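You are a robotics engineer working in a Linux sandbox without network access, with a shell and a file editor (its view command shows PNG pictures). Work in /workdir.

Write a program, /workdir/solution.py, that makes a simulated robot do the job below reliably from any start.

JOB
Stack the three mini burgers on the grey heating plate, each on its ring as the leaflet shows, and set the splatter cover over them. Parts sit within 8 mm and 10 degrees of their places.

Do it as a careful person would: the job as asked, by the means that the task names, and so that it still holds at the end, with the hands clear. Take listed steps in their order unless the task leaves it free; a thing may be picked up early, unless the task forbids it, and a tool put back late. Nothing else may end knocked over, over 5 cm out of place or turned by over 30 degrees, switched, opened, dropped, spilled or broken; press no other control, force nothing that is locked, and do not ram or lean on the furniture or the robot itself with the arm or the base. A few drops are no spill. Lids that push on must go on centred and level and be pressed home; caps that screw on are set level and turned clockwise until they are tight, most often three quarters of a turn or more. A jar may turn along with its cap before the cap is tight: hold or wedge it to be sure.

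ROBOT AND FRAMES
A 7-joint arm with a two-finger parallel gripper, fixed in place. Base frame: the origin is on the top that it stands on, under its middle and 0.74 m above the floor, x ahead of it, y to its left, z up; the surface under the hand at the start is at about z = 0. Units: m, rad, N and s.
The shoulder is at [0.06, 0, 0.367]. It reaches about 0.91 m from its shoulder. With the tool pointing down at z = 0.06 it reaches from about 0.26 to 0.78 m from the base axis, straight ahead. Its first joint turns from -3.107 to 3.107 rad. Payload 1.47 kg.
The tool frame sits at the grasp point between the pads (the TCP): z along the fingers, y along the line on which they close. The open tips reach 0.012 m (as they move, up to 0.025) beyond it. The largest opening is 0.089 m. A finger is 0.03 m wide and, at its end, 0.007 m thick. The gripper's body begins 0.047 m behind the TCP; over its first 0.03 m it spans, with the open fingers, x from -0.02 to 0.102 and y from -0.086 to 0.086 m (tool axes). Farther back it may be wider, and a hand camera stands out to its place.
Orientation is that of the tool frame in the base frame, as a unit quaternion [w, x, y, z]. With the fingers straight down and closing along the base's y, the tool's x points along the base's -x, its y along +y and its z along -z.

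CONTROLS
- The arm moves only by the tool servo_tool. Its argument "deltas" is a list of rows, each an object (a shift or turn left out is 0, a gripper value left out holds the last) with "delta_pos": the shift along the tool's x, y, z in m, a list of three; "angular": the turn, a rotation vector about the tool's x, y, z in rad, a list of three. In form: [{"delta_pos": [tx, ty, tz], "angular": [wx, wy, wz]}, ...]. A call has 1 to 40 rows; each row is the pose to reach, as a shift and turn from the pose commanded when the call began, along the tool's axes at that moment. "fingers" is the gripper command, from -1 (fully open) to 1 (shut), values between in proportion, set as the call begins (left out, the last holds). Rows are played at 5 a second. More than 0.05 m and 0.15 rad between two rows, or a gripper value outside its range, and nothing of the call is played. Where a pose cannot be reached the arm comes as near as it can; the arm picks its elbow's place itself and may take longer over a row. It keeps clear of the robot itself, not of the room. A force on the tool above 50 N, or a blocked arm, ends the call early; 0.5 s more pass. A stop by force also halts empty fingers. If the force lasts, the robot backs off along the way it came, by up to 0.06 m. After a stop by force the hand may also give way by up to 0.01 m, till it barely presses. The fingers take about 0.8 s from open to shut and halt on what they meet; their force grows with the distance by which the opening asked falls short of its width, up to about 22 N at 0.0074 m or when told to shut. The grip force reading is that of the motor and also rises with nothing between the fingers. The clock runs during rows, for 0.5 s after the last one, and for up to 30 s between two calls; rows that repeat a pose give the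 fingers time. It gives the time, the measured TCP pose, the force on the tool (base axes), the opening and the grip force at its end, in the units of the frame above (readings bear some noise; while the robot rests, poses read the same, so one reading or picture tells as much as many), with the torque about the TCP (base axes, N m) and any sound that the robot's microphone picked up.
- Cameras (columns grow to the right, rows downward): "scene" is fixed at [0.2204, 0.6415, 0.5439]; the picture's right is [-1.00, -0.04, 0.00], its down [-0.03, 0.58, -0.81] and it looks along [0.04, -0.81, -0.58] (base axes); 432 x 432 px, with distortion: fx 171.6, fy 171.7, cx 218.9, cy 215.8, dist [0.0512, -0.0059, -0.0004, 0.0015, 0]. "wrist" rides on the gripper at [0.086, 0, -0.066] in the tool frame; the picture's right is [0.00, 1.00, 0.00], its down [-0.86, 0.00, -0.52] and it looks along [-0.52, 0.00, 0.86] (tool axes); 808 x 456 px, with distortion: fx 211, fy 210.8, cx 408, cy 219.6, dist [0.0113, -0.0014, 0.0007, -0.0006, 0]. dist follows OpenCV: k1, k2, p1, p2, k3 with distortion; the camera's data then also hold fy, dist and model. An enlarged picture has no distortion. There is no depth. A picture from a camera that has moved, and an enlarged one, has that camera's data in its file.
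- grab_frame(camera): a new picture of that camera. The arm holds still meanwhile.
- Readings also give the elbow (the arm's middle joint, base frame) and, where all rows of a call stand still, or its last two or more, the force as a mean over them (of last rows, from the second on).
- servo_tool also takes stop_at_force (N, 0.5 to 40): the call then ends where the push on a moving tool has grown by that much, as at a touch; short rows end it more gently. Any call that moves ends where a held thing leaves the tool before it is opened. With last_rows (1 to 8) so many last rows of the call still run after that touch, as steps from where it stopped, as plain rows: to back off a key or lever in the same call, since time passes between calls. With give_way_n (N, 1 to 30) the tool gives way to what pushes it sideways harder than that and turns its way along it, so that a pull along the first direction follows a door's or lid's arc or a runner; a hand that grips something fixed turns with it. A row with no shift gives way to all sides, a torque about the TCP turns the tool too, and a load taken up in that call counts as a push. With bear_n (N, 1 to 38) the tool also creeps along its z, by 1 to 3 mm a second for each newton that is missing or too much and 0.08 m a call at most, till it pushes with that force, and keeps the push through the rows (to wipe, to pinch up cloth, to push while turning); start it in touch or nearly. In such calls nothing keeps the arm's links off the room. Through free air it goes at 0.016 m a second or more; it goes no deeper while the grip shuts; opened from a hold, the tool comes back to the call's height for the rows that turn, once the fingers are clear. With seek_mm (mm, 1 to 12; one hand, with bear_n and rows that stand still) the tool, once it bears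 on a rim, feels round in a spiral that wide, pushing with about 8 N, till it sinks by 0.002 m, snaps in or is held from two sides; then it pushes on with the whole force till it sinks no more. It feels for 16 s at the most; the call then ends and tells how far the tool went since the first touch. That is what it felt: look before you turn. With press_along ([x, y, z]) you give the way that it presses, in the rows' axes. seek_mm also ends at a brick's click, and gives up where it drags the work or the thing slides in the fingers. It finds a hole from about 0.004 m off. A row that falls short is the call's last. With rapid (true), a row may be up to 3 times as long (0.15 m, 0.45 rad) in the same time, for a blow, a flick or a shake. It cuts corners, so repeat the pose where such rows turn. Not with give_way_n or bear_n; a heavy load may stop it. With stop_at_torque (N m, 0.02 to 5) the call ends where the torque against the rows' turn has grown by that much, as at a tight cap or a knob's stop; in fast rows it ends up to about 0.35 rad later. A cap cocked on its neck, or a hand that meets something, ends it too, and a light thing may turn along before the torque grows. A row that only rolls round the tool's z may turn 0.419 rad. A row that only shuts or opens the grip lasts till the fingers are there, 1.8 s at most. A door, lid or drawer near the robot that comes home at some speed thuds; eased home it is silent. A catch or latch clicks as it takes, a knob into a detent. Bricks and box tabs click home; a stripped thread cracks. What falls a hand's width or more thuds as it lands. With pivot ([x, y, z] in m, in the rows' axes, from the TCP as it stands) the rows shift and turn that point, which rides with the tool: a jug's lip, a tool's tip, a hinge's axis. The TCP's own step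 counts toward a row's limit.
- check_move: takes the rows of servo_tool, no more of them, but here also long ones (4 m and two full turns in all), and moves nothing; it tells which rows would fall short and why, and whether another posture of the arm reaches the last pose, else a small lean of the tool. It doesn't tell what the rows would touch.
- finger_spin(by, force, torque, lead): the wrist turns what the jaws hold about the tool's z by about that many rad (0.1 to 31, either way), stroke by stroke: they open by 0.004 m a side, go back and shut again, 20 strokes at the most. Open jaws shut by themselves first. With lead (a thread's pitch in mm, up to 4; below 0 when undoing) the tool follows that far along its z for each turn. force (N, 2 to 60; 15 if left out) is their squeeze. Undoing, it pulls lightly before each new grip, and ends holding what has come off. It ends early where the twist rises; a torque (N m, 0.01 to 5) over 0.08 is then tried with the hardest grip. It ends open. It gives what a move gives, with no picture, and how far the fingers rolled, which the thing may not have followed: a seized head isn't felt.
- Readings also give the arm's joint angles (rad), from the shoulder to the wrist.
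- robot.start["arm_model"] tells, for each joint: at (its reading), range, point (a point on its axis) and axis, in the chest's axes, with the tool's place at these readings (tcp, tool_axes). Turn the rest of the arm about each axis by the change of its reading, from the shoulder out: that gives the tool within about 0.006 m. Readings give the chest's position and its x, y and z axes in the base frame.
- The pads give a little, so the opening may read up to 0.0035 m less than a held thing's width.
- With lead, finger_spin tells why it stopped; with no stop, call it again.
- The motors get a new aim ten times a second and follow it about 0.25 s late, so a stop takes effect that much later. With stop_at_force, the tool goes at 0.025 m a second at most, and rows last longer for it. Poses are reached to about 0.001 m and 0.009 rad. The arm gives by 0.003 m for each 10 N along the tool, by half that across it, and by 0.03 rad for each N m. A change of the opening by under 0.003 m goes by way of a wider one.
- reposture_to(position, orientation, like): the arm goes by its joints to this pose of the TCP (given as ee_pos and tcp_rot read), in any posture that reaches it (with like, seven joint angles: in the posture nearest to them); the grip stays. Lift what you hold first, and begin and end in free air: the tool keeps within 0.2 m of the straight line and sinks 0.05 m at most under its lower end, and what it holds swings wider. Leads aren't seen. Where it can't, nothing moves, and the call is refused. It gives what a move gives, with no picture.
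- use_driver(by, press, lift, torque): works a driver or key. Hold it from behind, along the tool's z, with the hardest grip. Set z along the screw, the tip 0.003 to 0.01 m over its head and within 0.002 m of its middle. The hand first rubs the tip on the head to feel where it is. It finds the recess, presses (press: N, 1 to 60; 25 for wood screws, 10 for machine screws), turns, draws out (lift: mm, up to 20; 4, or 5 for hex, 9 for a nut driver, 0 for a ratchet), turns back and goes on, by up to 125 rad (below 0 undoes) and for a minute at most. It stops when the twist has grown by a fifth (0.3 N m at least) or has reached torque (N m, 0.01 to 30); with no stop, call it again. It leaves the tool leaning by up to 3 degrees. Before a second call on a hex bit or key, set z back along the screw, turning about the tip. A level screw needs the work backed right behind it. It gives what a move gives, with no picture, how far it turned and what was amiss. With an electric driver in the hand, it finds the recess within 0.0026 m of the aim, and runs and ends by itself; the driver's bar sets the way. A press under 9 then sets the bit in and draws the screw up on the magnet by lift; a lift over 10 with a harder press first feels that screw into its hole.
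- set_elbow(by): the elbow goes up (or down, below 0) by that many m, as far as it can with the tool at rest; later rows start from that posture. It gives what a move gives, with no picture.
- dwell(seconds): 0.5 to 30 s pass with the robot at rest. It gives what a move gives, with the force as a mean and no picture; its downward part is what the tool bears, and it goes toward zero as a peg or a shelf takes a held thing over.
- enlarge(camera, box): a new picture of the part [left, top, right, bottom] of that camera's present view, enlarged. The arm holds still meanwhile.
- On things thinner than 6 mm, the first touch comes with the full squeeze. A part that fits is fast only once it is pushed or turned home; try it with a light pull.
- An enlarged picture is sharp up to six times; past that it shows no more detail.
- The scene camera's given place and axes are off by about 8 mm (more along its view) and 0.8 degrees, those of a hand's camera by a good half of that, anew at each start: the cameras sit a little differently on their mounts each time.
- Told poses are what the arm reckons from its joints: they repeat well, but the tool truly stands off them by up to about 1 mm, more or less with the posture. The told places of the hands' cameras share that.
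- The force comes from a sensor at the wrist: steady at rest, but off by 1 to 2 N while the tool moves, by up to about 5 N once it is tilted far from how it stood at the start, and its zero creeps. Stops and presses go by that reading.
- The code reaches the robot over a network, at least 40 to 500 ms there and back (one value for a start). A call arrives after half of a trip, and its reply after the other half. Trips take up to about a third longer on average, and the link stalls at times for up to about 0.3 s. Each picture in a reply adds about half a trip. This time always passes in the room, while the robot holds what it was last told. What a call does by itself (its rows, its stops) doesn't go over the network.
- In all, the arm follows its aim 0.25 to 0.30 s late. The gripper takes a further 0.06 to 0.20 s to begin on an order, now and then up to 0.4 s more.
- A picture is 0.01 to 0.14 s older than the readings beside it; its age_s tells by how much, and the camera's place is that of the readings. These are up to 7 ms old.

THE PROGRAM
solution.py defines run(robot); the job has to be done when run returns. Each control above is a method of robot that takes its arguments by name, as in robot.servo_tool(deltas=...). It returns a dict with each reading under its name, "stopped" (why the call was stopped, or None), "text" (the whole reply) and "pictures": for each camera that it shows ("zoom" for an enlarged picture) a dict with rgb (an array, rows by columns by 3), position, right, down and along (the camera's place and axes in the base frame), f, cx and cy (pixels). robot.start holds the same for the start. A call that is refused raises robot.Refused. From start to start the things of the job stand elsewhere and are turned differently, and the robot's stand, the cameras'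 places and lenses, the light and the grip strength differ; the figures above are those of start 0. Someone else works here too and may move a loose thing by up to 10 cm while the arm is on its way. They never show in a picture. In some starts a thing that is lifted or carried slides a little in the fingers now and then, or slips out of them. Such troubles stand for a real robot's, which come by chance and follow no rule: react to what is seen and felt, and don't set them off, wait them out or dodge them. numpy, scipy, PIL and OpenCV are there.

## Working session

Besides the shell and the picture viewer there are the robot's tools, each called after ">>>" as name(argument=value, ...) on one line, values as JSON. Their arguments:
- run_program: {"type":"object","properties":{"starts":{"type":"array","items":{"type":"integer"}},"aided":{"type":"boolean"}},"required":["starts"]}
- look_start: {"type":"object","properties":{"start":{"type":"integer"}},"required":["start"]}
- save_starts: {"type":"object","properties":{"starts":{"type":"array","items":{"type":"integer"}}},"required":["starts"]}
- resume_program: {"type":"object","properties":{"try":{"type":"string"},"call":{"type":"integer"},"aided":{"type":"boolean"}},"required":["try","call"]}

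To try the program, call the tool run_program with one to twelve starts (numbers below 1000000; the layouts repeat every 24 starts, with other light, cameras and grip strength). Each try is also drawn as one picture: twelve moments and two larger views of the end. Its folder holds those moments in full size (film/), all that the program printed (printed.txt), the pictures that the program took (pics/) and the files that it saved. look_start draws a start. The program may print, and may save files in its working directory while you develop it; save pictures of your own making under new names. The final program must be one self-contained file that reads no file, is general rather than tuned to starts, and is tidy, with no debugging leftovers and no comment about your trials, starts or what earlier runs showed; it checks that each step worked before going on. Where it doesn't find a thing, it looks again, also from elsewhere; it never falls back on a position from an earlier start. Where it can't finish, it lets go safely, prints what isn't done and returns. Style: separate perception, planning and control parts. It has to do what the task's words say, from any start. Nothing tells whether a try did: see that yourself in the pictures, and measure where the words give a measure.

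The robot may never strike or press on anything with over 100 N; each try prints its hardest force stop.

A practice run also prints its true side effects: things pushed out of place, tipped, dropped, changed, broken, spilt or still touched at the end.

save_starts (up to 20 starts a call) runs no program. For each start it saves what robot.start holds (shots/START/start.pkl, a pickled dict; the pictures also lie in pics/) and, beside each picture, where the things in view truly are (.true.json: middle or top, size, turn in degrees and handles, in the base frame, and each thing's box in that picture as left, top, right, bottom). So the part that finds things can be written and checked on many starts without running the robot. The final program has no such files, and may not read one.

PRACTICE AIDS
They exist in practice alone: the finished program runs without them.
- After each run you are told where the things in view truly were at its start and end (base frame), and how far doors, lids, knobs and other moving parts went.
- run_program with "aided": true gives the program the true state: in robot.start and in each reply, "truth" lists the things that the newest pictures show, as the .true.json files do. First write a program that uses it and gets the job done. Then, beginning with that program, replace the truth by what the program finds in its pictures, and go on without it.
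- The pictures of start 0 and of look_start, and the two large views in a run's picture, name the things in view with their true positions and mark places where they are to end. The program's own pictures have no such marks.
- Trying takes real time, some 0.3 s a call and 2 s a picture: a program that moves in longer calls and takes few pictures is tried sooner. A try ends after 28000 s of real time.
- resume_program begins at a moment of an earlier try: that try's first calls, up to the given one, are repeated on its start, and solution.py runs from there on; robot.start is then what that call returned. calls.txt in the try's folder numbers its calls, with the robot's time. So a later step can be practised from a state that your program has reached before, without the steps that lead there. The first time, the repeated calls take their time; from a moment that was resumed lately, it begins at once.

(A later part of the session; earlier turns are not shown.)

>>> run_program(starts=[361,362,363,364,365,366,367,368,369,370,371,372], aided=true)

```text
start 361: the program ran to its end; ended at 774 s after 424 calls; force stops 0; side effects: none; picture: runs/037_start361/film.png
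truly, at the start (base frame, m): heating plate middle [0.273, -0.2, 0.007], turned -90.0 degrees; mini bun base middle [0.311, 0.203, 0.018], turned 98.0 degrees; mini patty middle [0.59, -0.572, 0.006], turned -68.0 degrees; cheddar square middle [0.414, -0.608, 0.02], turned -90.0 degrees; tomato slice middle [0.301, -0.557, 0.015], turned -101.0 degrees; mini bun top middle [0.344, -0.001, 0.022], turned 135.0 degrees; mini bun base middle [0.475, 0.008, 0.008], turned -3.0 degrees; mini patty middle [0.245, -0.474, 0.016], turned -170.0 degrees; cheddar square middle [0.414, -0.52, 0.02], turned -90.0 degrees; mini patty middle [0.344, -0.738, 0.006], turned -101.0 degrees; mini bun top middle [0.44, 0.097, 0.012], turned -157.0 degrees; mini bun base middle [0.327, 0.336, 0.008], turned 24.0 degrees; chicken fillet middle [0.282, -0.197, 0.014], turned 6.0 degrees; onion ring middle [0.217, -0.391, 0.016], turned 173.0 degrees; cheddar square middle [0.414, -0.432, 0.02], turned -90.0 degrees; mini bun top middle [0.417, 0.197, 0.019], turned 22.0 degrees
truly, at the end (base frame, m): heating plate middle [0.273, -0.2, 0.007], turned -90.0 degrees; mini bun base middle [0.272, -0.201, 0.014], turned 24.0 degrees; mini patty middle [0.272, -0.114, 0.028], turned -158.0 degrees; cheddar square middle [0.271, -0.286, 0.051], turned -90.0 degrees; tomato slice middle [0.274, -0.115, 0.042], turned -87.0 degrees; mini bun top middle [0.272, -0.115, 0.059], turned 105.0 degrees; mini bun base middle [0.273, -0.112, 0.014], turned 27.0 degrees; mini patty middle [0.273, -0.201, 0.028], turned -155.0 degrees; cheddar square middle [0.275, -0.114, 0.036], turned 3.0 degrees; mini patty middle [0.271, -0.198, 0.044], turned -42.0 degrees; mini bun top middle [0.273,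 -0.201, 0.062], turned 144.0 degrees; mini bun base middle [0.272, -0.286, 0.014], turned -66.0 degrees; chicken fillet middle [0.271, -0.285, 0.029], turned -26.0 degrees; cheddar square middle [0.272, -0.202, 0.036], turned -90.0 degrees; mini bun top middle [0.272, -0.286, 0.065], turned 59.0 degrees; splatter cover middle [0.272, -0.201, 0.057], turned -90.0 degrees
Trouble: the bun top is not in the hand.
Trouble: the splatter cover is not in the hand.
Done: the three burgers are stacked and covered.

start 362: the program ran to its end; ended at 1310 s after 765 calls; force stops 0; side effects: none; picture: runs/037_start362/film.png
truly, at the start (base frame, m): heating plate middle [0.236, -0.125, 0.007], turned -90.0 degrees; mini bun base middle [0.295, 0.051, 0.018], turned 162.0 degrees; mini patty middle [0.29, -0.584, 0.016], turned 87.0 degrees; cheddar square middle [0.452, -0.551, 0.02], turned -86.0 degrees; tomato slice middle [0.088, -0.269, 0.005], turned -18.0 degrees; mini bun top middle [0.22, 0.216, 0.022], turned 162.0 degrees; mini bun base middle [0.425, 0.056, 0.008], turned 67.0 degrees; mini patty middle [0.302, -0.418, 0.016], turned -79.0 degrees; cheddar square middle [0.445, -0.463, 0.02], turned -86.0 degrees; mini patty middle [0.235, -0.131, 0.012], turned 122.0 degrees; mini bun top middle [0.434, 0.155, 0.012], turned -151.0 degrees; mini bun base middle [0.49, 0.308, 0.008], turned -157.0 degrees; chicken fillet middle [0.258, -0.235, 0.014], turned 90.0 degrees; onion ring middle [0.064, -0.483, 0.006], turned -86.0 degrees; cheddar square middle [0.439, -0.375, 0.02], turned -86.0 degrees; mini bun top middle [0.213, 0.348, 0.018], turned 76.0 degrees
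truly, at the end (base frame, m): heating plate middle [0.236, -0.126, 0.007], turned -90.0 degrees; mini bun base middle [0.237, -0.04, 0.014], turned 147.0 degrees; mini patty middle [0.237, -0.126, 0.044], turned 133.0 degrees; cheddar square middle [0.237, -0.213, 0.051], turned -90.0 degrees; tomato slice middle [0.237, -0.04, 0.042], turned 28.0 degrees; mini bun top middle [0.236, -0.04, 0.059], turned 149.0 degrees; mini bun base middle [0.237, -0.126, 0.014], turned -33.0 degrees; mini patty middle [0.237, -0.039, 0.028], turned -123.0 degrees; cheddar square middle [0.237, -0.04, 0.036], turned -90.0 degrees; mini patty middle [0.237, -0.125, 0.028], turned 102.0 degrees; mini bun top middle [0.236, -0.126, 0.062], turned -137.0 degrees; mini bun base middle [0.237, -0.212, 0.014], turned 128.0 degrees; chicken fillet middle [0.236, -0.212, 0.029], turned 114.0 degrees; onion ring middle [0.237, -0.211, 0.043], turned -55.0 degrees; cheddar square middle [0.236, -0.126, 0.036], turned 0.0 degrees; mini bun top middle [0.237, -0.211, 0.065], turned -105.0 degrees
Trouble: the bun base is not in the hand.
Trouble: the bun base is not where it was.
Trouble: the tomato slice is not in the hand.
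Trouble: the bun top is not in the hand.
Trouble: the hand does not get where it should.
Trouble: the hand does not get where it should.
Trouble: the hand does not get where it should.
Trouble: the hand does not get where it should.
Trouble: the hand does not get where it should.
Trouble: the hand does not get where it should.
Trouble: the hand does not get where it should.
Not done: the cover is not in its place.

start 363: the program ran to its end; ended at 749 s after 391 calls; force stops 0; side effects: none; picture: runs/037_start363/film.png
truly, at the start (base frame, m): heating plate middle [0.275, 0.061, 0.007], turned -94.0 degrees; mini bun base middle [0.234, 0.286, 0.018], turned -90.0 degrees; mini patty middle [0.442, -0.446, 0.006], turned 70.0 degrees; cheddar square middle [0.414, -0.358, 0.02], turned -90.0 degrees; tomato slice middle [0.531, -0.373, 0.005], turned 64.0 degrees; mini bun top middle [0.467, 0.299, 0.012], turned -132.0 degrees; mini bun base middle [0.557, 0.425, 0.008], turned -82.0 degrees; mini patty middle [0.061, -0.27, 0.006], turned -156.0 degrees; cheddar square middle [0.414, -0.27, 0.02], turned -90.0 degrees; mini patty middle [0.191, -0.182, 0.014], turned 128.0 degrees; mini bun top middle [0.266, 0.061, 0.018], turned -79.0 degrees; mini bun base middle [0.241, 0.572, 0.008], turned 127.0 degrees; chicken fillet middle [0.55, -0.166, 0.008], turned -124.0 degrees; onion ring middle [0.316, -0.299, 0.016], turned 39.0 degrees; cheddar square middle [0.414, -0.182, 0.02], turned -90.0 degrees; mini bun top middle [0.362, 0.585, 0.012], turned 21.0 degrees
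truly, at the end (base frame, m): heating plate middle [0.275, 0.061, 0.007], turned -94.0 degrees; mini bun base middle [0.281, 0.147, 0.014], turned -107.0 degrees; mini patty middle [0.275, 0.061, 0.044], turned 142.0 degrees; tomato slice middle [0.281, 0.148, 0.042], turned 149.0 degrees; mini bun top middle [0.275, 0.06, 0.062], turned -151.0 degrees; mini bun base middle [0.275, 0.061, 0.014], turned -57.0 degrees; mini patty middle [0.281, 0.148, 0.028], turned -25.0 degrees; cheddar square middle [0.281, 0.147, 0.036], turned -6.0 degrees; mini patty middle [0.276, 0.061, 0.028], turned 156.0 degrees; mini bun top middle [0.28, 0.147, 0.059], turned -111.0 degrees; mini bun base middle [0.272, -0.025, 0.014], turned 20.0 degrees; chicken fillet middle [0.271, -0.025, 0.029], turned -81.0 degrees; cheddar square middle [0.276, 0.061, 0.036], turned 0.0 degrees; mini bun top middle [0.27, -0.025, 0.065], turned -120.0 degrees; splatter cover middle [0.275, 0.061, 0.057], turned -93.0 degrees; leaflet middle [0.645, 0.109, 0.133], turned -90.0 degrees
Done: the three burgers are stacked and covered.

start 364: the program ran to its end; ended at 710 s after 378 calls; force stops 0; side effects: none; picture: runs/037_start364/film.png
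truly, at the start (base frame, m): heating plate middle [0.289, -0.061, 0.007], turned -89.0 degrees; mini bun base middle [0.52, 0.214, 0.008], turned 59.0 degrees; mini patty middle [0.127, -0.238, 0.006], turned -171.0 degrees; cheddar square middle [0.414, -0.458, 0.02], turned -90.0 degrees; tomato slice middle [0.247, -0.501, 0.015], turned -96.0 degrees; mini bun top middle [0.428, 0.128, 0.012], turned -1.0 degrees; mini bun base middle [0.211, 0.452, 0.008], turned 77.0 degrees; mini patty middle [0.268, -0.042, 0.012], turned -62.0 degrees; cheddar square middle [0.414, -0.37, 0.02], turned -90.0 degrees; mini patty middle [0.353, -0.575, 0.006], turned 116.0 degrees; mini bun top middle [0.137, 0.298, 0.022], turned 133.0 degrees; mini bun base middle [0.351, 0.141, 0.008], turned -176.0 degrees; chicken fillet middle [0.491, -0.341, 0.008], turned -25.0 degrees; onion ring middle [0.208, -0.418, 0.016], turned -38.0 degrees; cheddar square middle [0.414, -0.282, 0.02], turned -90.0 degrees; mini bun top middle [0.295, 0.41, 0.02], turned 121.0 degrees
truly, at the end (base frame, m): heating plate middle [0.289, -0.061, 0.007], turned -89.0 degrees; mini bun base middle [0.289, -0.061, 0.014], turned 48.0 degrees; mini patty middle [0.289, -0.061, 0.028], turned -110.0 degrees; cheddar square middle [0.292, -0.147, 0.051], turned 1.0 degrees; tomato slice middle [0.29, 0.026, 0.042], turned -5.0 degrees; mini bun top middle [0.287, 0.025, 0.059], turned -45.0 degrees; mini bun base middle [0.292, -0.148, 0.014], turned -56.0 degrees; mini patty middle [0.287, 0.024, 0.028], turned -46.0 degrees; cheddar square middle [0.287, 0.025, 0.036], turned 5.0 degrees; mini patty middle [0.288, -0.062, 0.044], turned 162.0 degrees; mini bun top middle [0.289, -0.062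, 0.062], turned 44.0 degrees; mini bun base middle [0.288, 0.025, 0.014], turned 154.0 degrees; chicken fillet middle [0.291, -0.148, 0.029], turned -40.0 degrees; onion ring middle [0.29, -0.145, 0.043], turned 9.0 degrees; cheddar square middle [0.289, -0.062, 0.036], turned 5.0 degrees; mini bun top middle [0.29, -0.148, 0.065], turned 19.0 degrees
Done: the three burgers are stacked and covered.

start 365: the program ran to its end; ended at 610 s after 396 calls; force stops 0; side effects: none; picture: runs/037_start365/film.png
truly, at the start (base frame, m): heating plate middle [0.276, -0.246, 0.007], turned -95.0 degrees; mini bun base middle [0.234, 0.028, 0.018], turned -13.0 degrees; mini patty middle [0.125, -0.608, 0.006], turned -173.0 degrees; cheddar square middle [0.414, -0.658, 0.02], turned -90.0 degrees; tomato slice middle [0.089, -0.514, 0.005], turned -165.0 degrees; mini bun top middle [0.3, -0.186, 0.018], turned 73.0 degrees; mini bun base middle [0.424, 0.219, 0.018], turned 163.0 degrees; mini patty middle [0.332, -0.572, 0.016], turned -123.0 degrees; cheddar square middle [0.414, -0.57, 0.02], turned -90.0 degrees; mini patty middle [0.318, -0.677, 0.016], turned -167.0 degrees; mini bun top middle [0.401, 0.076, 0.022], turned -99.0 degrees; mini bun base middle [0.473, -0.014, 0.008], turned 38.0 degrees; chicken fillet middle [0.244, -0.332, 0.016], turned -5.0 degrees; onion ring middle [0.519, -0.532, 0.006], turned -139.0 degrees; cheddar square middle [0.414, -0.482, 0.02], turned -90.0 degrees; mini bun top middle [0.346, 0.254, 0.018], turned 23.0 degrees
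truly, at the end (base frame, m): heating plate middle [0.276, -0.246, 0.007], turned -95.0 degrees; mini bun base middle [0.283, -0.161, 0.014], turned -79.0 degrees; mini patty middle [0.284, -0.16, 0.028], turned -113.0 degrees; cheddar square middle [0.269, -0.332, 0.051], turned -6.0 degrees; tomato slice middle [0.285, -0.161, 0.042], turned -110.0 degrees; mini bun top middle [0.276, -0.245, 0.062], turned 25.0 degrees; mini bun base middle [0.269, -0.332, 0.014], turned 84.0 degrees; mini patty middle [0.275, -0.246, 0.028], turned -113.0 degrees; cheddar square middle [0.284, -0.16, 0.036], turned -5.0 degrees; mini patty middle [0.275, -0.246, 0.044], turned 174.0 degrees; mini bun top middle [0.283, -0.161, 0.059], turned -164.0 degrees; mini bun base middle [0.274, -0.245, 0.014], turned -46.0 degrees; chicken fillet middle [0.269, -0.331, 0.029], turned -70.0 degrees; cheddar square middle [0.277, -0.246, 0.036], turned -3.0 degrees; mini bun top middle [0.269, -0.332, 0.065], turned -97.0 degrees; splatter cover middle [0.277, -0.248, 0.057], turned -95.0 degrees
Done: the three burgers are stacked and covered.

start 366: the program ran to its end; ended at 600 s after 381 calls; force stops 0; side effects: none; picture: runs/037_start366/film.png
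truly, at the start (base frame, m): heating plate middle [0.254, -0.143, 0.007], turned -93.0 degrees; mini bun base middle [0.276, -0.228, 0.016], turned 15.0 degrees; mini patty middle [0.32, -0.693, 0.006], turned 75.0 degrees; cheddar square middle [0.414, -0.558, 0.02], turned -90.0 degrees; tomato slice middle [0.231, -0.586, 0.015], turned 87.0 degrees; mini bun top middle [0.222, 0.078, 0.021], turned 25.0 degrees; mini bun base middle [0.421, 0.128, 0.008], turned 138.0 degrees; mini patty middle [0.501, -0.441, 0.006], turned 166.0 degrees; cheddar square middle [0.414, -0.47, 0.02], turned -90.0 degrees; mini patty middle [0.199, -0.344, 0.016], turned 65.0 degrees; mini bun top middle [0.271, -0.049, 0.018], turned -93.0 degrees; mini bun base middle [0.236, 0.232, 0.018], turned 150.0 degrees; chicken fillet middle [0.563, -0.347, 0.008], turned -168.0 degrees; onion ring middle [0.193, -0.461, 0.015], turned 31.0 degrees; cheddar square middle [0.414, -0.382, 0.02], turned -90.0 degrees; mini bun top middle [0.327, 0.282, 0.022], turned 170.0 degrees
truly, at the end (base frame, m): heating plate middle [0.254, -0.143, 0.007], turned -93.0 degrees; mini bun base middle [0.25, -0.229, 0.014], turned -34.0 degrees; mini patty middle [0.255, -0.144, 0.044], turned 27.0 degrees; cheddar square middle [0.25, -0.23, 0.051], turned -3.0 degrees; tomato slice middle [0.259, -0.058, 0.042], turned 145.0 degrees; mini bun top middle [0.259, -0.058, 0.059], turned 8.0 degrees; mini bun base middle [0.259, -0.059, 0.014], turned 76.0 degrees; mini patty middle [0.258, -0.059, 0.028], turned -167.0 degrees; cheddar square middle [0.259, -0.059, 0.036], turned -2.0 degrees; mini patty middle [0.254, -0.143, 0.028], turned 77.0 degrees; mini bun top middle [0.25, -0.229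, 0.065], turned -171.0 degrees; mini bun base middle [0.255, -0.144, 0.014], turned 58.0 degrees; chicken fillet middle [0.25, -0.228, 0.029], turned 174.0 degrees; onion ring middle [0.25, -0.229, 0.043], turned -33.0 degrees; cheddar square middle [0.252, -0.144, 0.036], turned 0.0 degrees; mini bun top middle [0.254, -0.143, 0.062], turned 77.0 degrees
Done: the three burgers are stacked and covered.

start 367: the program ran to its end; ended at 660 s after 377 calls; force stops 0; side effects: none; picture: runs/037_start367/film.png
truly, at the start (base frame, m): heating plate middle [0.328, 0.113, 0.007], turned 146.0 degrees; mini bun base middle [0.306, 0.254, 0.008], turned 30.0 degrees; mini patty middle [0.681, -0.298, 0.006], turned -67.0 degrees; cheddar square middle [0.687, -0.102, 0.02], turned -45.0 degrees; tomato slice middle [0.752, 0.017, 0.005], turned -56.0 degrees; mini bun top middle [0.297, 0.417, 0.012], turned 134.0 degrees; mini bun base middle [0.028, 0.313, 0.018], turned -44.0 degrees; mini patty middle [0.569, -0.276, 0.016], turned -48.0 degrees; cheddar square middle [0.625, -0.039, 0.02], turned -45.0 degrees; mini patty middle [0.276, -0.009, 0.006], turned 8.0 degrees; mini bun top middle [0.29, 0.151, 0.018], turned 135.0 degrees; mini bun base middle [-0.042, 0.465, 0.008], turned 36.0 degrees; chicken fillet middle [0.391, -0.07, 0.015], turned 148.0 degrees; onion ring middle [0.601, -0.191, 0.016], turned 38.0 degrees; cheddar square middle [0.563, 0.023, 0.02], turned -45.0 degrees; mini bun top middle [0.19, 0.464, 0.012], turned -139.0 degrees
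truly, at the end (base frame, m): heating plate middle [0.329, 0.113, 0.007], turned 146.0 degrees; mini bun base middle [0.258, 0.161, 0.014], turned 27.0 degrees; mini patty middle [0.328, 0.113, 0.044], turned -10.0 degrees; cheddar square middle [0.258, 0.16, 0.051], turned 56.0 degrees; tomato slice middle [0.401, 0.065, 0.042], turned -31.0 degrees; mini bun top middle [0.257, 0.162, 0.065], turned 56.0 degrees; mini bun base middle [0.329, 0.113, 0.014], turned -108.0 degrees; mini patty middle [0.399, 0.065, 0.028], turned -7.0 degrees; cheddar square middle [0.329, 0.112, 0.036], turned 53.0 degrees; mini patty middle [0.329, 0.113, 0.028], turned 34.0 degrees; mini bun top middle [0.4, 0.065, 0.059], turned 101.0 degrees; mini bun base middle [0.4, 0.065, 0.014], turned -58.0 degrees; chicken fillet middle [0.259, 0.164, 0.029], turned -117.0 degrees; cheddar square middle [0.399, 0.065, 0.036], turned -35.0 degrees; mini bun top middle [0.329, 0.113, 0.062], turned 156.0 degrees; splatter cover middle [0.329, 0.112, 0.057], turned 145.0 degrees
Done: the three burgers are stacked and covered.

start 368: the program ran to its end; ended at 610 s after 400 calls; force stops 0; side effects: none; picture: runs/037_start368/film.png
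truly, at the start (base frame, m): heating plate middle [0.311, -0.204, 0.007], turned -89.0 degrees; mini bun base middle [0.264, 0.004, 0.018], turned 175.0 degrees; mini patty middle [0.216, -0.67, 0.012], turned 71.0 degrees; cheddar square middle [0.414, -0.608, 0.02], turned -90.0 degrees; tomato slice middle [0.528, -0.509, 0.005], turned 67.0 degrees; mini bun top middle [0.317, -0.219, 0.018], turned 144.0 degrees; mini bun base middle [0.55, 0.218, 0.008], turned -104.0 degrees; mini patty middle [0.178, -0.514, 0.012], turned 117.0 degrees; cheddar square middle [0.414, -0.52, 0.02], turned -90.0 degrees; mini patty middle [0.173, -0.277, 0.006], turned -34.0 degrees; mini bun top middle [0.432, 0.126, 0.012], turned -47.0 degrees; mini bun base middle [0.222, 0.137, 0.018], turned -174.0 degrees; chicken fillet middle [0.487, -0.708, 0.008], turned -168.0 degrees; onion ring middle [0.321, -0.556, 0.016], turned 47.0 degrees; cheddar square middle [0.414, -0.432, 0.02], turned -90.0 degrees; mini bun top middle [0.261, 0.257, 0.022], turned -69.0 degrees
truly, at the end (base frame, m): heating plate middle [0.311, -0.204, 0.007], turned -89.0 degrees; mini bun base middle [0.309, -0.117, 0.014], turned 132.0 degrees; mini patty middle [0.311, -0.204, 0.044], turned 118.0 degrees; cheddar square middle [0.312, -0.29, 0.051], turned -88.0 degrees; tomato slice middle [0.309, -0.118, 0.042], turned 93.0 degrees; mini bun top middle [0.313, -0.29, 0.065], turned 113.0 degrees; mini bun base middle [0.313, -0.291, 0.014], turned -178.0 degrees; mini patty middle [0.31, -0.117, 0.028], turned 87.0 degrees; cheddar square middle [0.309, -0.118, 0.036], turned 3.0 degrees; mini patty middle [0.311, -0.204, 0.028], turned 0.0 degrees; mini bun top middle [0.31, -0.118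, 0.059], turned -76.0 degrees; mini bun base middle [0.311, -0.204, 0.014], turned 87.0 degrees; chicken fillet middle [0.312, -0.289, 0.029], turned -150.0 degrees; cheddar square middle [0.309, -0.204, 0.036], turned 4.0 degrees; mini bun top middle [0.312, -0.204, 0.062], turned -159.0 degrees; splatter cover middle [0.31, -0.206, 0.057], turned 91.0 degrees
Trouble: the onion ring is not in the hand.
Done: the three burgers are stacked and covered.

start 369: the program ran to its end; ended at 587 s after 389 calls; force stops 0; side effects: none; picture: runs/037_start369/film.png
truly, at the start (base frame, m): heating plate middle [0.291, -0.2, 0.007], turned -86.0 degrees; mini bun base middle [0.262, 0.097, 0.018], turned 89.0 degrees; mini patty middle [0.248, -0.521, 0.016], turned 134.0 degrees; cheddar square middle [0.414, -0.608, 0.02], turned -90.0 degrees; tomato slice middle [0.184, -0.644, 0.011], turned -177.0 degrees; mini bun top middle [0.297, -0.107, 0.018], turned 45.0 degrees; mini bun base middle [0.466, 0.016, 0.008], turned 1.0 degrees; mini patty middle [0.115, -0.166, 0.006], turned -32.0 degrees; cheddar square middle [0.414, -0.52, 0.02], turned -90.0 degrees; mini patty middle [0.09, -0.47, 0.006], turned 154.0 degrees; mini bun top middle [0.453, 0.128, 0.012], turned -105.0 degrees; mini bun base middle [0.205, 0.281, 0.018], turned -147.0 degrees; chicken fillet middle [0.278, -0.661, 0.016], turned -131.0 degrees; onion ring middle [0.537, -0.605, 0.006], turned -20.0 degrees; cheddar square middle [0.414, -0.432, 0.02], turned -90.0 degrees; mini bun top middle [0.297, 0.196, 0.022], turned -62.0 degrees
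truly, at the end (base frame, m): heating plate middle [0.291, -0.2, 0.007], turned -86.0 degrees; mini bun base middle [0.285, -0.114, 0.014], turned -59.0 degrees; mini patty middle [0.29, -0.2, 0.028], turned 168.0 degrees; cheddar square middle [0.296, -0.286, 0.051], turned -86.0 degrees; mini bun top middle [0.284, -0.116, 0.059], turned 123.0 degrees; mini bun base middle [0.29, -0.199, 0.014], turned -71.0 degrees; mini patty middle [0.284, -0.111, 0.028], turned -15.0 degrees; cheddar square middle [0.285, -0.114, 0.036], turned 3.0 degrees; mini patty middle [0.29, -0.2, 0.044], turned -113.0 degrees; mini bun top middle [0.291, -0.2, 0.062], turned -162.0 degrees; mini bun base middle [0.297, -0.286, 0.014], turned 111.0 degrees; chicken fillet middle [0.295, -0.285, 0.029], turned -96.0 degrees; cheddar square middle [0.291, -0.2, 0.036], turned -84.0 degrees; mini bun top middle [0.295, -0.285, 0.065], turned -162.0 degrees; splatter cover middle [0.292, -0.202, 0.057], turned -87.0 degrees; leaflet middle [0.618, -0.296, 0.133], turned -81.0 degrees
Trouble: the bun top is not in the hand.
Done: the three burgers are stacked and covered.

start 370: the program ran to its end; ended at 538 s after 377 calls; force stops 0; side effects: none; picture: runs/037_start370/film.png
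truly, at the start (base frame, m): heating plate middle [0.292, -0.255, 0.007], turned -90.0 degrees; mini bun base middle [0.503, -0.022, 0.008], turned 179.0 degrees; mini patty middle [0.252, -0.748, 0.014], turned -171.0 degrees; cheddar square middle [0.432, -0.68, 0.02], turned -86.0 degrees; tomato slice middle [0.529, -0.461, 0.005], turned 175.0 degrees; mini bun top middle [0.24, 0.002, 0.022], turned 22.0 degrees; mini bun base middle [0.343, -0.002, 0.018], turned 171.0 degrees; mini patty middle [0.186, -0.49, 0.012], turned 168.0 degrees; cheddar square middle [0.426, -0.592, 0.02], turned -86.0 degrees; mini patty middle [0.292, -0.144, 0.013], turned 180.0 degrees; mini bun top middle [0.402, 0.122, 0.019], turned -157.0 degrees; mini bun base middle [0.277, 0.28, 0.008], turned 99.0 degrees; chicken fillet middle [0.138, -0.293, 0.008], turned 117.0 degrees; onion ring middle [0.079, -0.614, 0.006], turned 72.0 degrees; cheddar square middle [0.42, -0.505, 0.02], turned -86.0 degrees; mini bun top middle [0.38, 0.21, 0.022], turned 17.0 degrees
truly, at the end (base frame, m): heating plate middle [0.292, -0.255, 0.007], turned -90.0 degrees; mini bun base middle [0.293, -0.256, 0.014], turned 120.0 degrees; mini patty middle [0.291, -0.255, 0.044], turned -112.0 degrees; cheddar square middle [0.292, -0.341, 0.051], turned -92.0 degrees; mini bun top middle [0.291, -0.171, 0.059], turned 6.0 degrees; mini bun base middle [0.292, -0.17, 0.014], turned 125.0 degrees; mini patty middle [0.292, -0.17, 0.028], turned -176.0 degrees; cheddar square middle [0.293, -0.17, 0.036], turned -1.0 degrees; mini patty middle [0.292, -0.255, 0.028], turned -148.0 degrees; mini bun top middle [0.292, -0.256, 0.062], turned 158.0 degrees; mini bun base middle [0.293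, -0.342, 0.014], turned -8.0 degrees; chicken fillet middle [0.292, -0.342, 0.029], turned 132.0 degrees; cheddar square middle [0.292, -0.256, 0.036], turned -87.0 degrees; mini bun top middle [0.292, -0.342, 0.065], turned -74.0 degrees; splatter cover middle [0.293, -0.255, 0.057], turned -90.0 degrees; leaflet middle [0.673, -0.263, 0.133], turned -90.0 degrees
Done: the three burgers are stacked and covered.

start 371: the program ran to its end; ended at 768 s after 489 calls; force stops 0; side effects: none; picture: runs/037_start371/film.png
truly, at the start (base frame, m): heating plate middle [0.291, 0.065, 0.007], turned -43.0 degrees; mini bun base middle [0.165, 0.224, 0.018], turned 130.0 degrees; mini patty middle [0.339, -0.009, 0.012], turned 44.0 degrees; cheddar square middle [0.687, -0.102, 0.02], turned -45.0 degrees; tomato slice middle [0.783, 0.01, 0.005], turned 85.0 degrees; mini bun top middle [0.286, 0.354, 0.012], turned 9.0 degrees; mini bun base middle [0.005, 0.249, 0.018], turned 5.0 degrees; mini patty middle [0.676, -0.261, 0.006], turned -104.0 degrees; cheddar square middle [0.625, -0.039, 0.02], turned -45.0 degrees; mini patty middle [0.282, 0.068, 0.012], turned -61.0 degrees; mini bun top middle [0.07, 0.569, 0.012], turned -154.0 degrees; mini bun base middle [-0.046, 0.46, 0.008], turned -4.0 degrees; chicken fillet middle [0.287, -0.112, 0.008], turned 54.0 degrees; onion ring middle [0.45, -0.298, 0.006], turned 112.0 degrees; cheddar square middle [0.563, 0.023, 0.02], turned -45.0 degrees; mini bun top middle [0.214, 0.434, 0.012], turned 110.0 degrees
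truly, at the end (base frame, m): heating plate middle [0.291, 0.065, 0.007], turned -43.0 degrees; mini bun base middle [0.228, 0.123, 0.014], turned 58.0 degrees; mini patty middle [0.229, 0.123, 0.028], turned 60.0 degrees; cheddar square middle [0.357, 0.007, 0.051], turned -44.0 degrees; mini bun top middle [0.227, 0.123, 0.059], turned -77.0 degrees; mini bun base middle [0.291, 0.064, 0.014], turned -79.0 degrees; mini patty middle [0.291, 0.064, 0.044], turned -117.0 degrees; mini patty middle [0.291, 0.064, 0.028], turned -59.0 degrees; mini bun top middle [0.355, 0.007, 0.065], turned 133.0 degrees; mini bun base middle [0.355, 0.007, 0.014], turned -90.0 degrees; chicken fillet middle [0.354, 0.006, 0.029], turned 116.0 degrees; cheddar square middle [0.293, 0.065, 0.036], turned 47.0 degrees; mini bun top middle [0.291, 0.064, 0.062], turned 66.0 degrees; splatter cover middle [0.291, 0.065, 0.057], turned -43.0 degrees; leaflet middle [0.528, 0.378, 0.133], turned -44.0 degrees; fillings board middle [0.564, -0.1, 0.009], turned -45.0 degrees
Trouble: the bun base is not in the hand.
Trouble: the onion ring is not in the hand.
Trouble: the tomato slice is not in the hand.
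Trouble: the bun top is not in the hand.
Done: the three burgers are stacked and covered.

start 372: the program ran to its end; ended at 562 s after 384 calls; force stops 0; side effects: none; picture: runs/037_start372/film.png
truly, at the start (base frame, m): heating plate middle [0.293, -0.212, 0.007], turned -92.0 degrees; mini bun base middle [0.283, -0.144, 0.014], turned -130.0 degrees; mini patty middle [0.115, -0.598, 0.006], turned -174.0 degrees; cheddar square middle [0.414, -0.608, 0.02], turned -90.0 degrees; tomato slice middle [0.393, -0.736, 0.005], turned 73.0 degrees; mini bun top middle [0.383, 0.163, 0.022], turned -123.0 degrees; mini bun base middle [0.325, 0.305, 0.008], turned 47.0 degrees; mini patty middle [0.063, -0.415, 0.006], turned 4.0 degrees; cheddar square middle [0.414, -0.52, 0.02], turned -90.0 degrees; mini patty middle [0.176, -0.333, 0.006], turned 76.0 degrees; mini bun top middle [0.454, 0.044, 0.012], turned -144.0 degrees; mini bun base middle [0.268, 0.018, 0.018], turned -149.0 degrees; chicken fillet middle [0.266, -0.325, 0.016], turned -170.0 degrees; onion ring middle [0.533, -0.654, 0.006], turned -146.0 degrees; cheddar square middle [0.414, -0.432, 0.02], turned -90.0 degrees; mini bun top middle [0.489, 0.251, 0.012], turned -103.0 degrees
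truly, at the end (base frame, m): heating plate middle [0.293, -0.212, 0.007], turned -92.0 degrees; mini bun base middle [0.294, -0.126, 0.014], turned -132.0 degrees; mini patty middle [0.293, -0.212, 0.044], turned -131.0 degrees; cheddar square middle [0.291, -0.298, 0.051], turned -91.0 degrees; tomato slice middle [0.295, -0.126, 0.042], turned -140.0 degrees; mini bun top middle [0.294, -0.213, 0.062], turned 160.0 degrees; mini bun base middle [0.29, -0.296, 0.014], turned -44.0 degrees; mini patty middle [0.295, -0.126, 0.028], turned 63.0 degrees; cheddar square middle [0.297, -0.126, 0.036], turned -3.0 degrees; mini patty middle [0.292, -0.211, 0.028], turned 90.0 degrees; mini bun top middle [0.295, -0.126, 0.059], turned -175.0 degrees; mini bun base middle [0.293, -0.213, 0.014], turned 150.0 degrees; chicken fillet middle [0.29, -0.297, 0.029], turned 113.0 degrees; cheddar square middle [0.293, -0.212, 0.036], turned -1.0 degrees; mini bun top middle [0.29, -0.297, 0.065], turned 164.0 degrees; splatter cover middle [0.293, -0.214, 0.057], turned -92.0 degrees
Done: the three burgers are stacked and covered.
```

```bash
cd /workdir && ls runs | tail -15 && grep -n "Trouble\|cover" runs/037_start362/dev.txt | tail -40 | cut -c1-220
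```

```text
036_start358
036_start359
036_start360
037_start361
037_start362
037_start363
037_start364
037_start365
037_start366
037_start367
037_start368
037_start369
037_start370
037_start371
037_start372
41: 165.4 PRINT Trouble: the bun base is not in the hand.
45: 170.1 PRINT Trouble: the bun base is not where it was.
143: 499.6 PRINT Trouble: the tomato slice is not in the hand.
195: 659.9 PRINT Trouble: the bun top is not in the hand.
221: 734.2 #461 find splatter cover 1 True at [ 0.4064 -0.1544  0.052 ] tilt 0 sup 0.79 sight 1.00
222: 737.6 #464 find splatter cover 1 True at [ 0.4067 -0.1532  0.0521] tilt 0 sup 0.71 sight 0.91
223: 737.6 #464 find splatter cover 2 True at [ 0.4067 -0.154   0.0526] tilt 0 sup 0.77 sight 0.96
226: 770.0 PRINT Trouble: the hand does not get where it should.
230: 823.0 #508 find splatter cover 1 True at [ 0.4072 -0.155   0.052 ] tilt 0 sup 0.88 sight 1.00
231: 827.5 #511 find splatter cover 1 True at [ 0.4075 -0.1539  0.0518] tilt 0 sup 0.78 sight 0.91
232: 827.5 #511 find splatter cover 2 True at [ 0.4075 -0.1547  0.0525] tilt 0 sup 0.83 sight 0.96
235: 859.7 PRINT Trouble: the hand does not get where it should.
239: 911.2 #555 find splatter cover 1 True at [ 0.4081 -0.1577  0.0523] tilt 0 sup 0.92 sight 1.00
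240: 914.8 #558 find splatter cover 1 True at [ 0.4084 -0.1562  0.0522] tilt 0 sup 0.77 sight 0.92
241: 914.8 #558 find splatter cover 2 True at [ 0.4084 -0.1574  0.0527] tilt 0 sup 0.84 sight 0.96
244: 946.1 PRINT Trouble: the hand does not get where it should.
248: 998.6 #602 find splatter cover 1 True at [ 0.4097 -0.1593  0.0525] tilt 0 sup 0.91 sight 1.00
249:1002.0 #605 find splatter cover 1 True at [ 0.4096 -0.1576  0.0525] tilt 0 sup 0.77 sight 0.91
250:1002.0 #605 find splatter cover 2 True at [ 0.4099 -0.1592  0.0531] tilt 0 sup 0.83 sight 0.96
253:1032.8 PRINT Trouble: the hand does not get where it should.
257:1085.7 #648 find splatter cover 1 True at [ 0.4089 -0.1599  0.0524] tilt 0 sup 0.88 sight 1.00
258:1089.4 #651 find splatter cover 1 True at [ 0.4097 -0.1578  0.0524] tilt 0 sup 0.75 sight 0.91
259:1089.4 #651 find splatter cover 2 True at [ 0.4094 -0.1593  0.053 ] tilt 0 sup 0.79 sight 0.96
262:1121.8 PRINT Trouble: the hand does not get where it should.
266:1175.7 #695 find splatter cover 1 True at [ 0.4098 -0.1608  0.0525] tilt 0 sup 0.83 sight 1.00
267:1179.3 #698 find splatter cover 1 True at [ 0.4104 -0.1596  0.0526] tilt 0 sup 0.73 sight 0.92
268:1179.3 #698 find splatter cover 2 True at [ 0.4104 -0.1611  0.0536] tilt 0 sup 0.76 sight 0.96
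271:1210.5 PRINT Trouble: the hand does not get where it should.
275:1263.5 #742 find splatter cover 1 True at [ 0.4111 -0.1628  0.0526] tilt 0 sup 0.82 sight 1.00
276:1267.2 #745 find splatter cover 1 True at [ 0.4117 -0.161   0.0527] tilt 0 sup 0.72 sight 0.92
277:1267.2 #745 find splatter cover 2 True at [ 0.4116 -0.1621  0.0531] tilt 0 sup 0.71 sight 0.96
280:1299.1 PRINT Trouble: the hand does not get where it should.
283:1310.2 PRINT Not done: the cover is not in its place.
```

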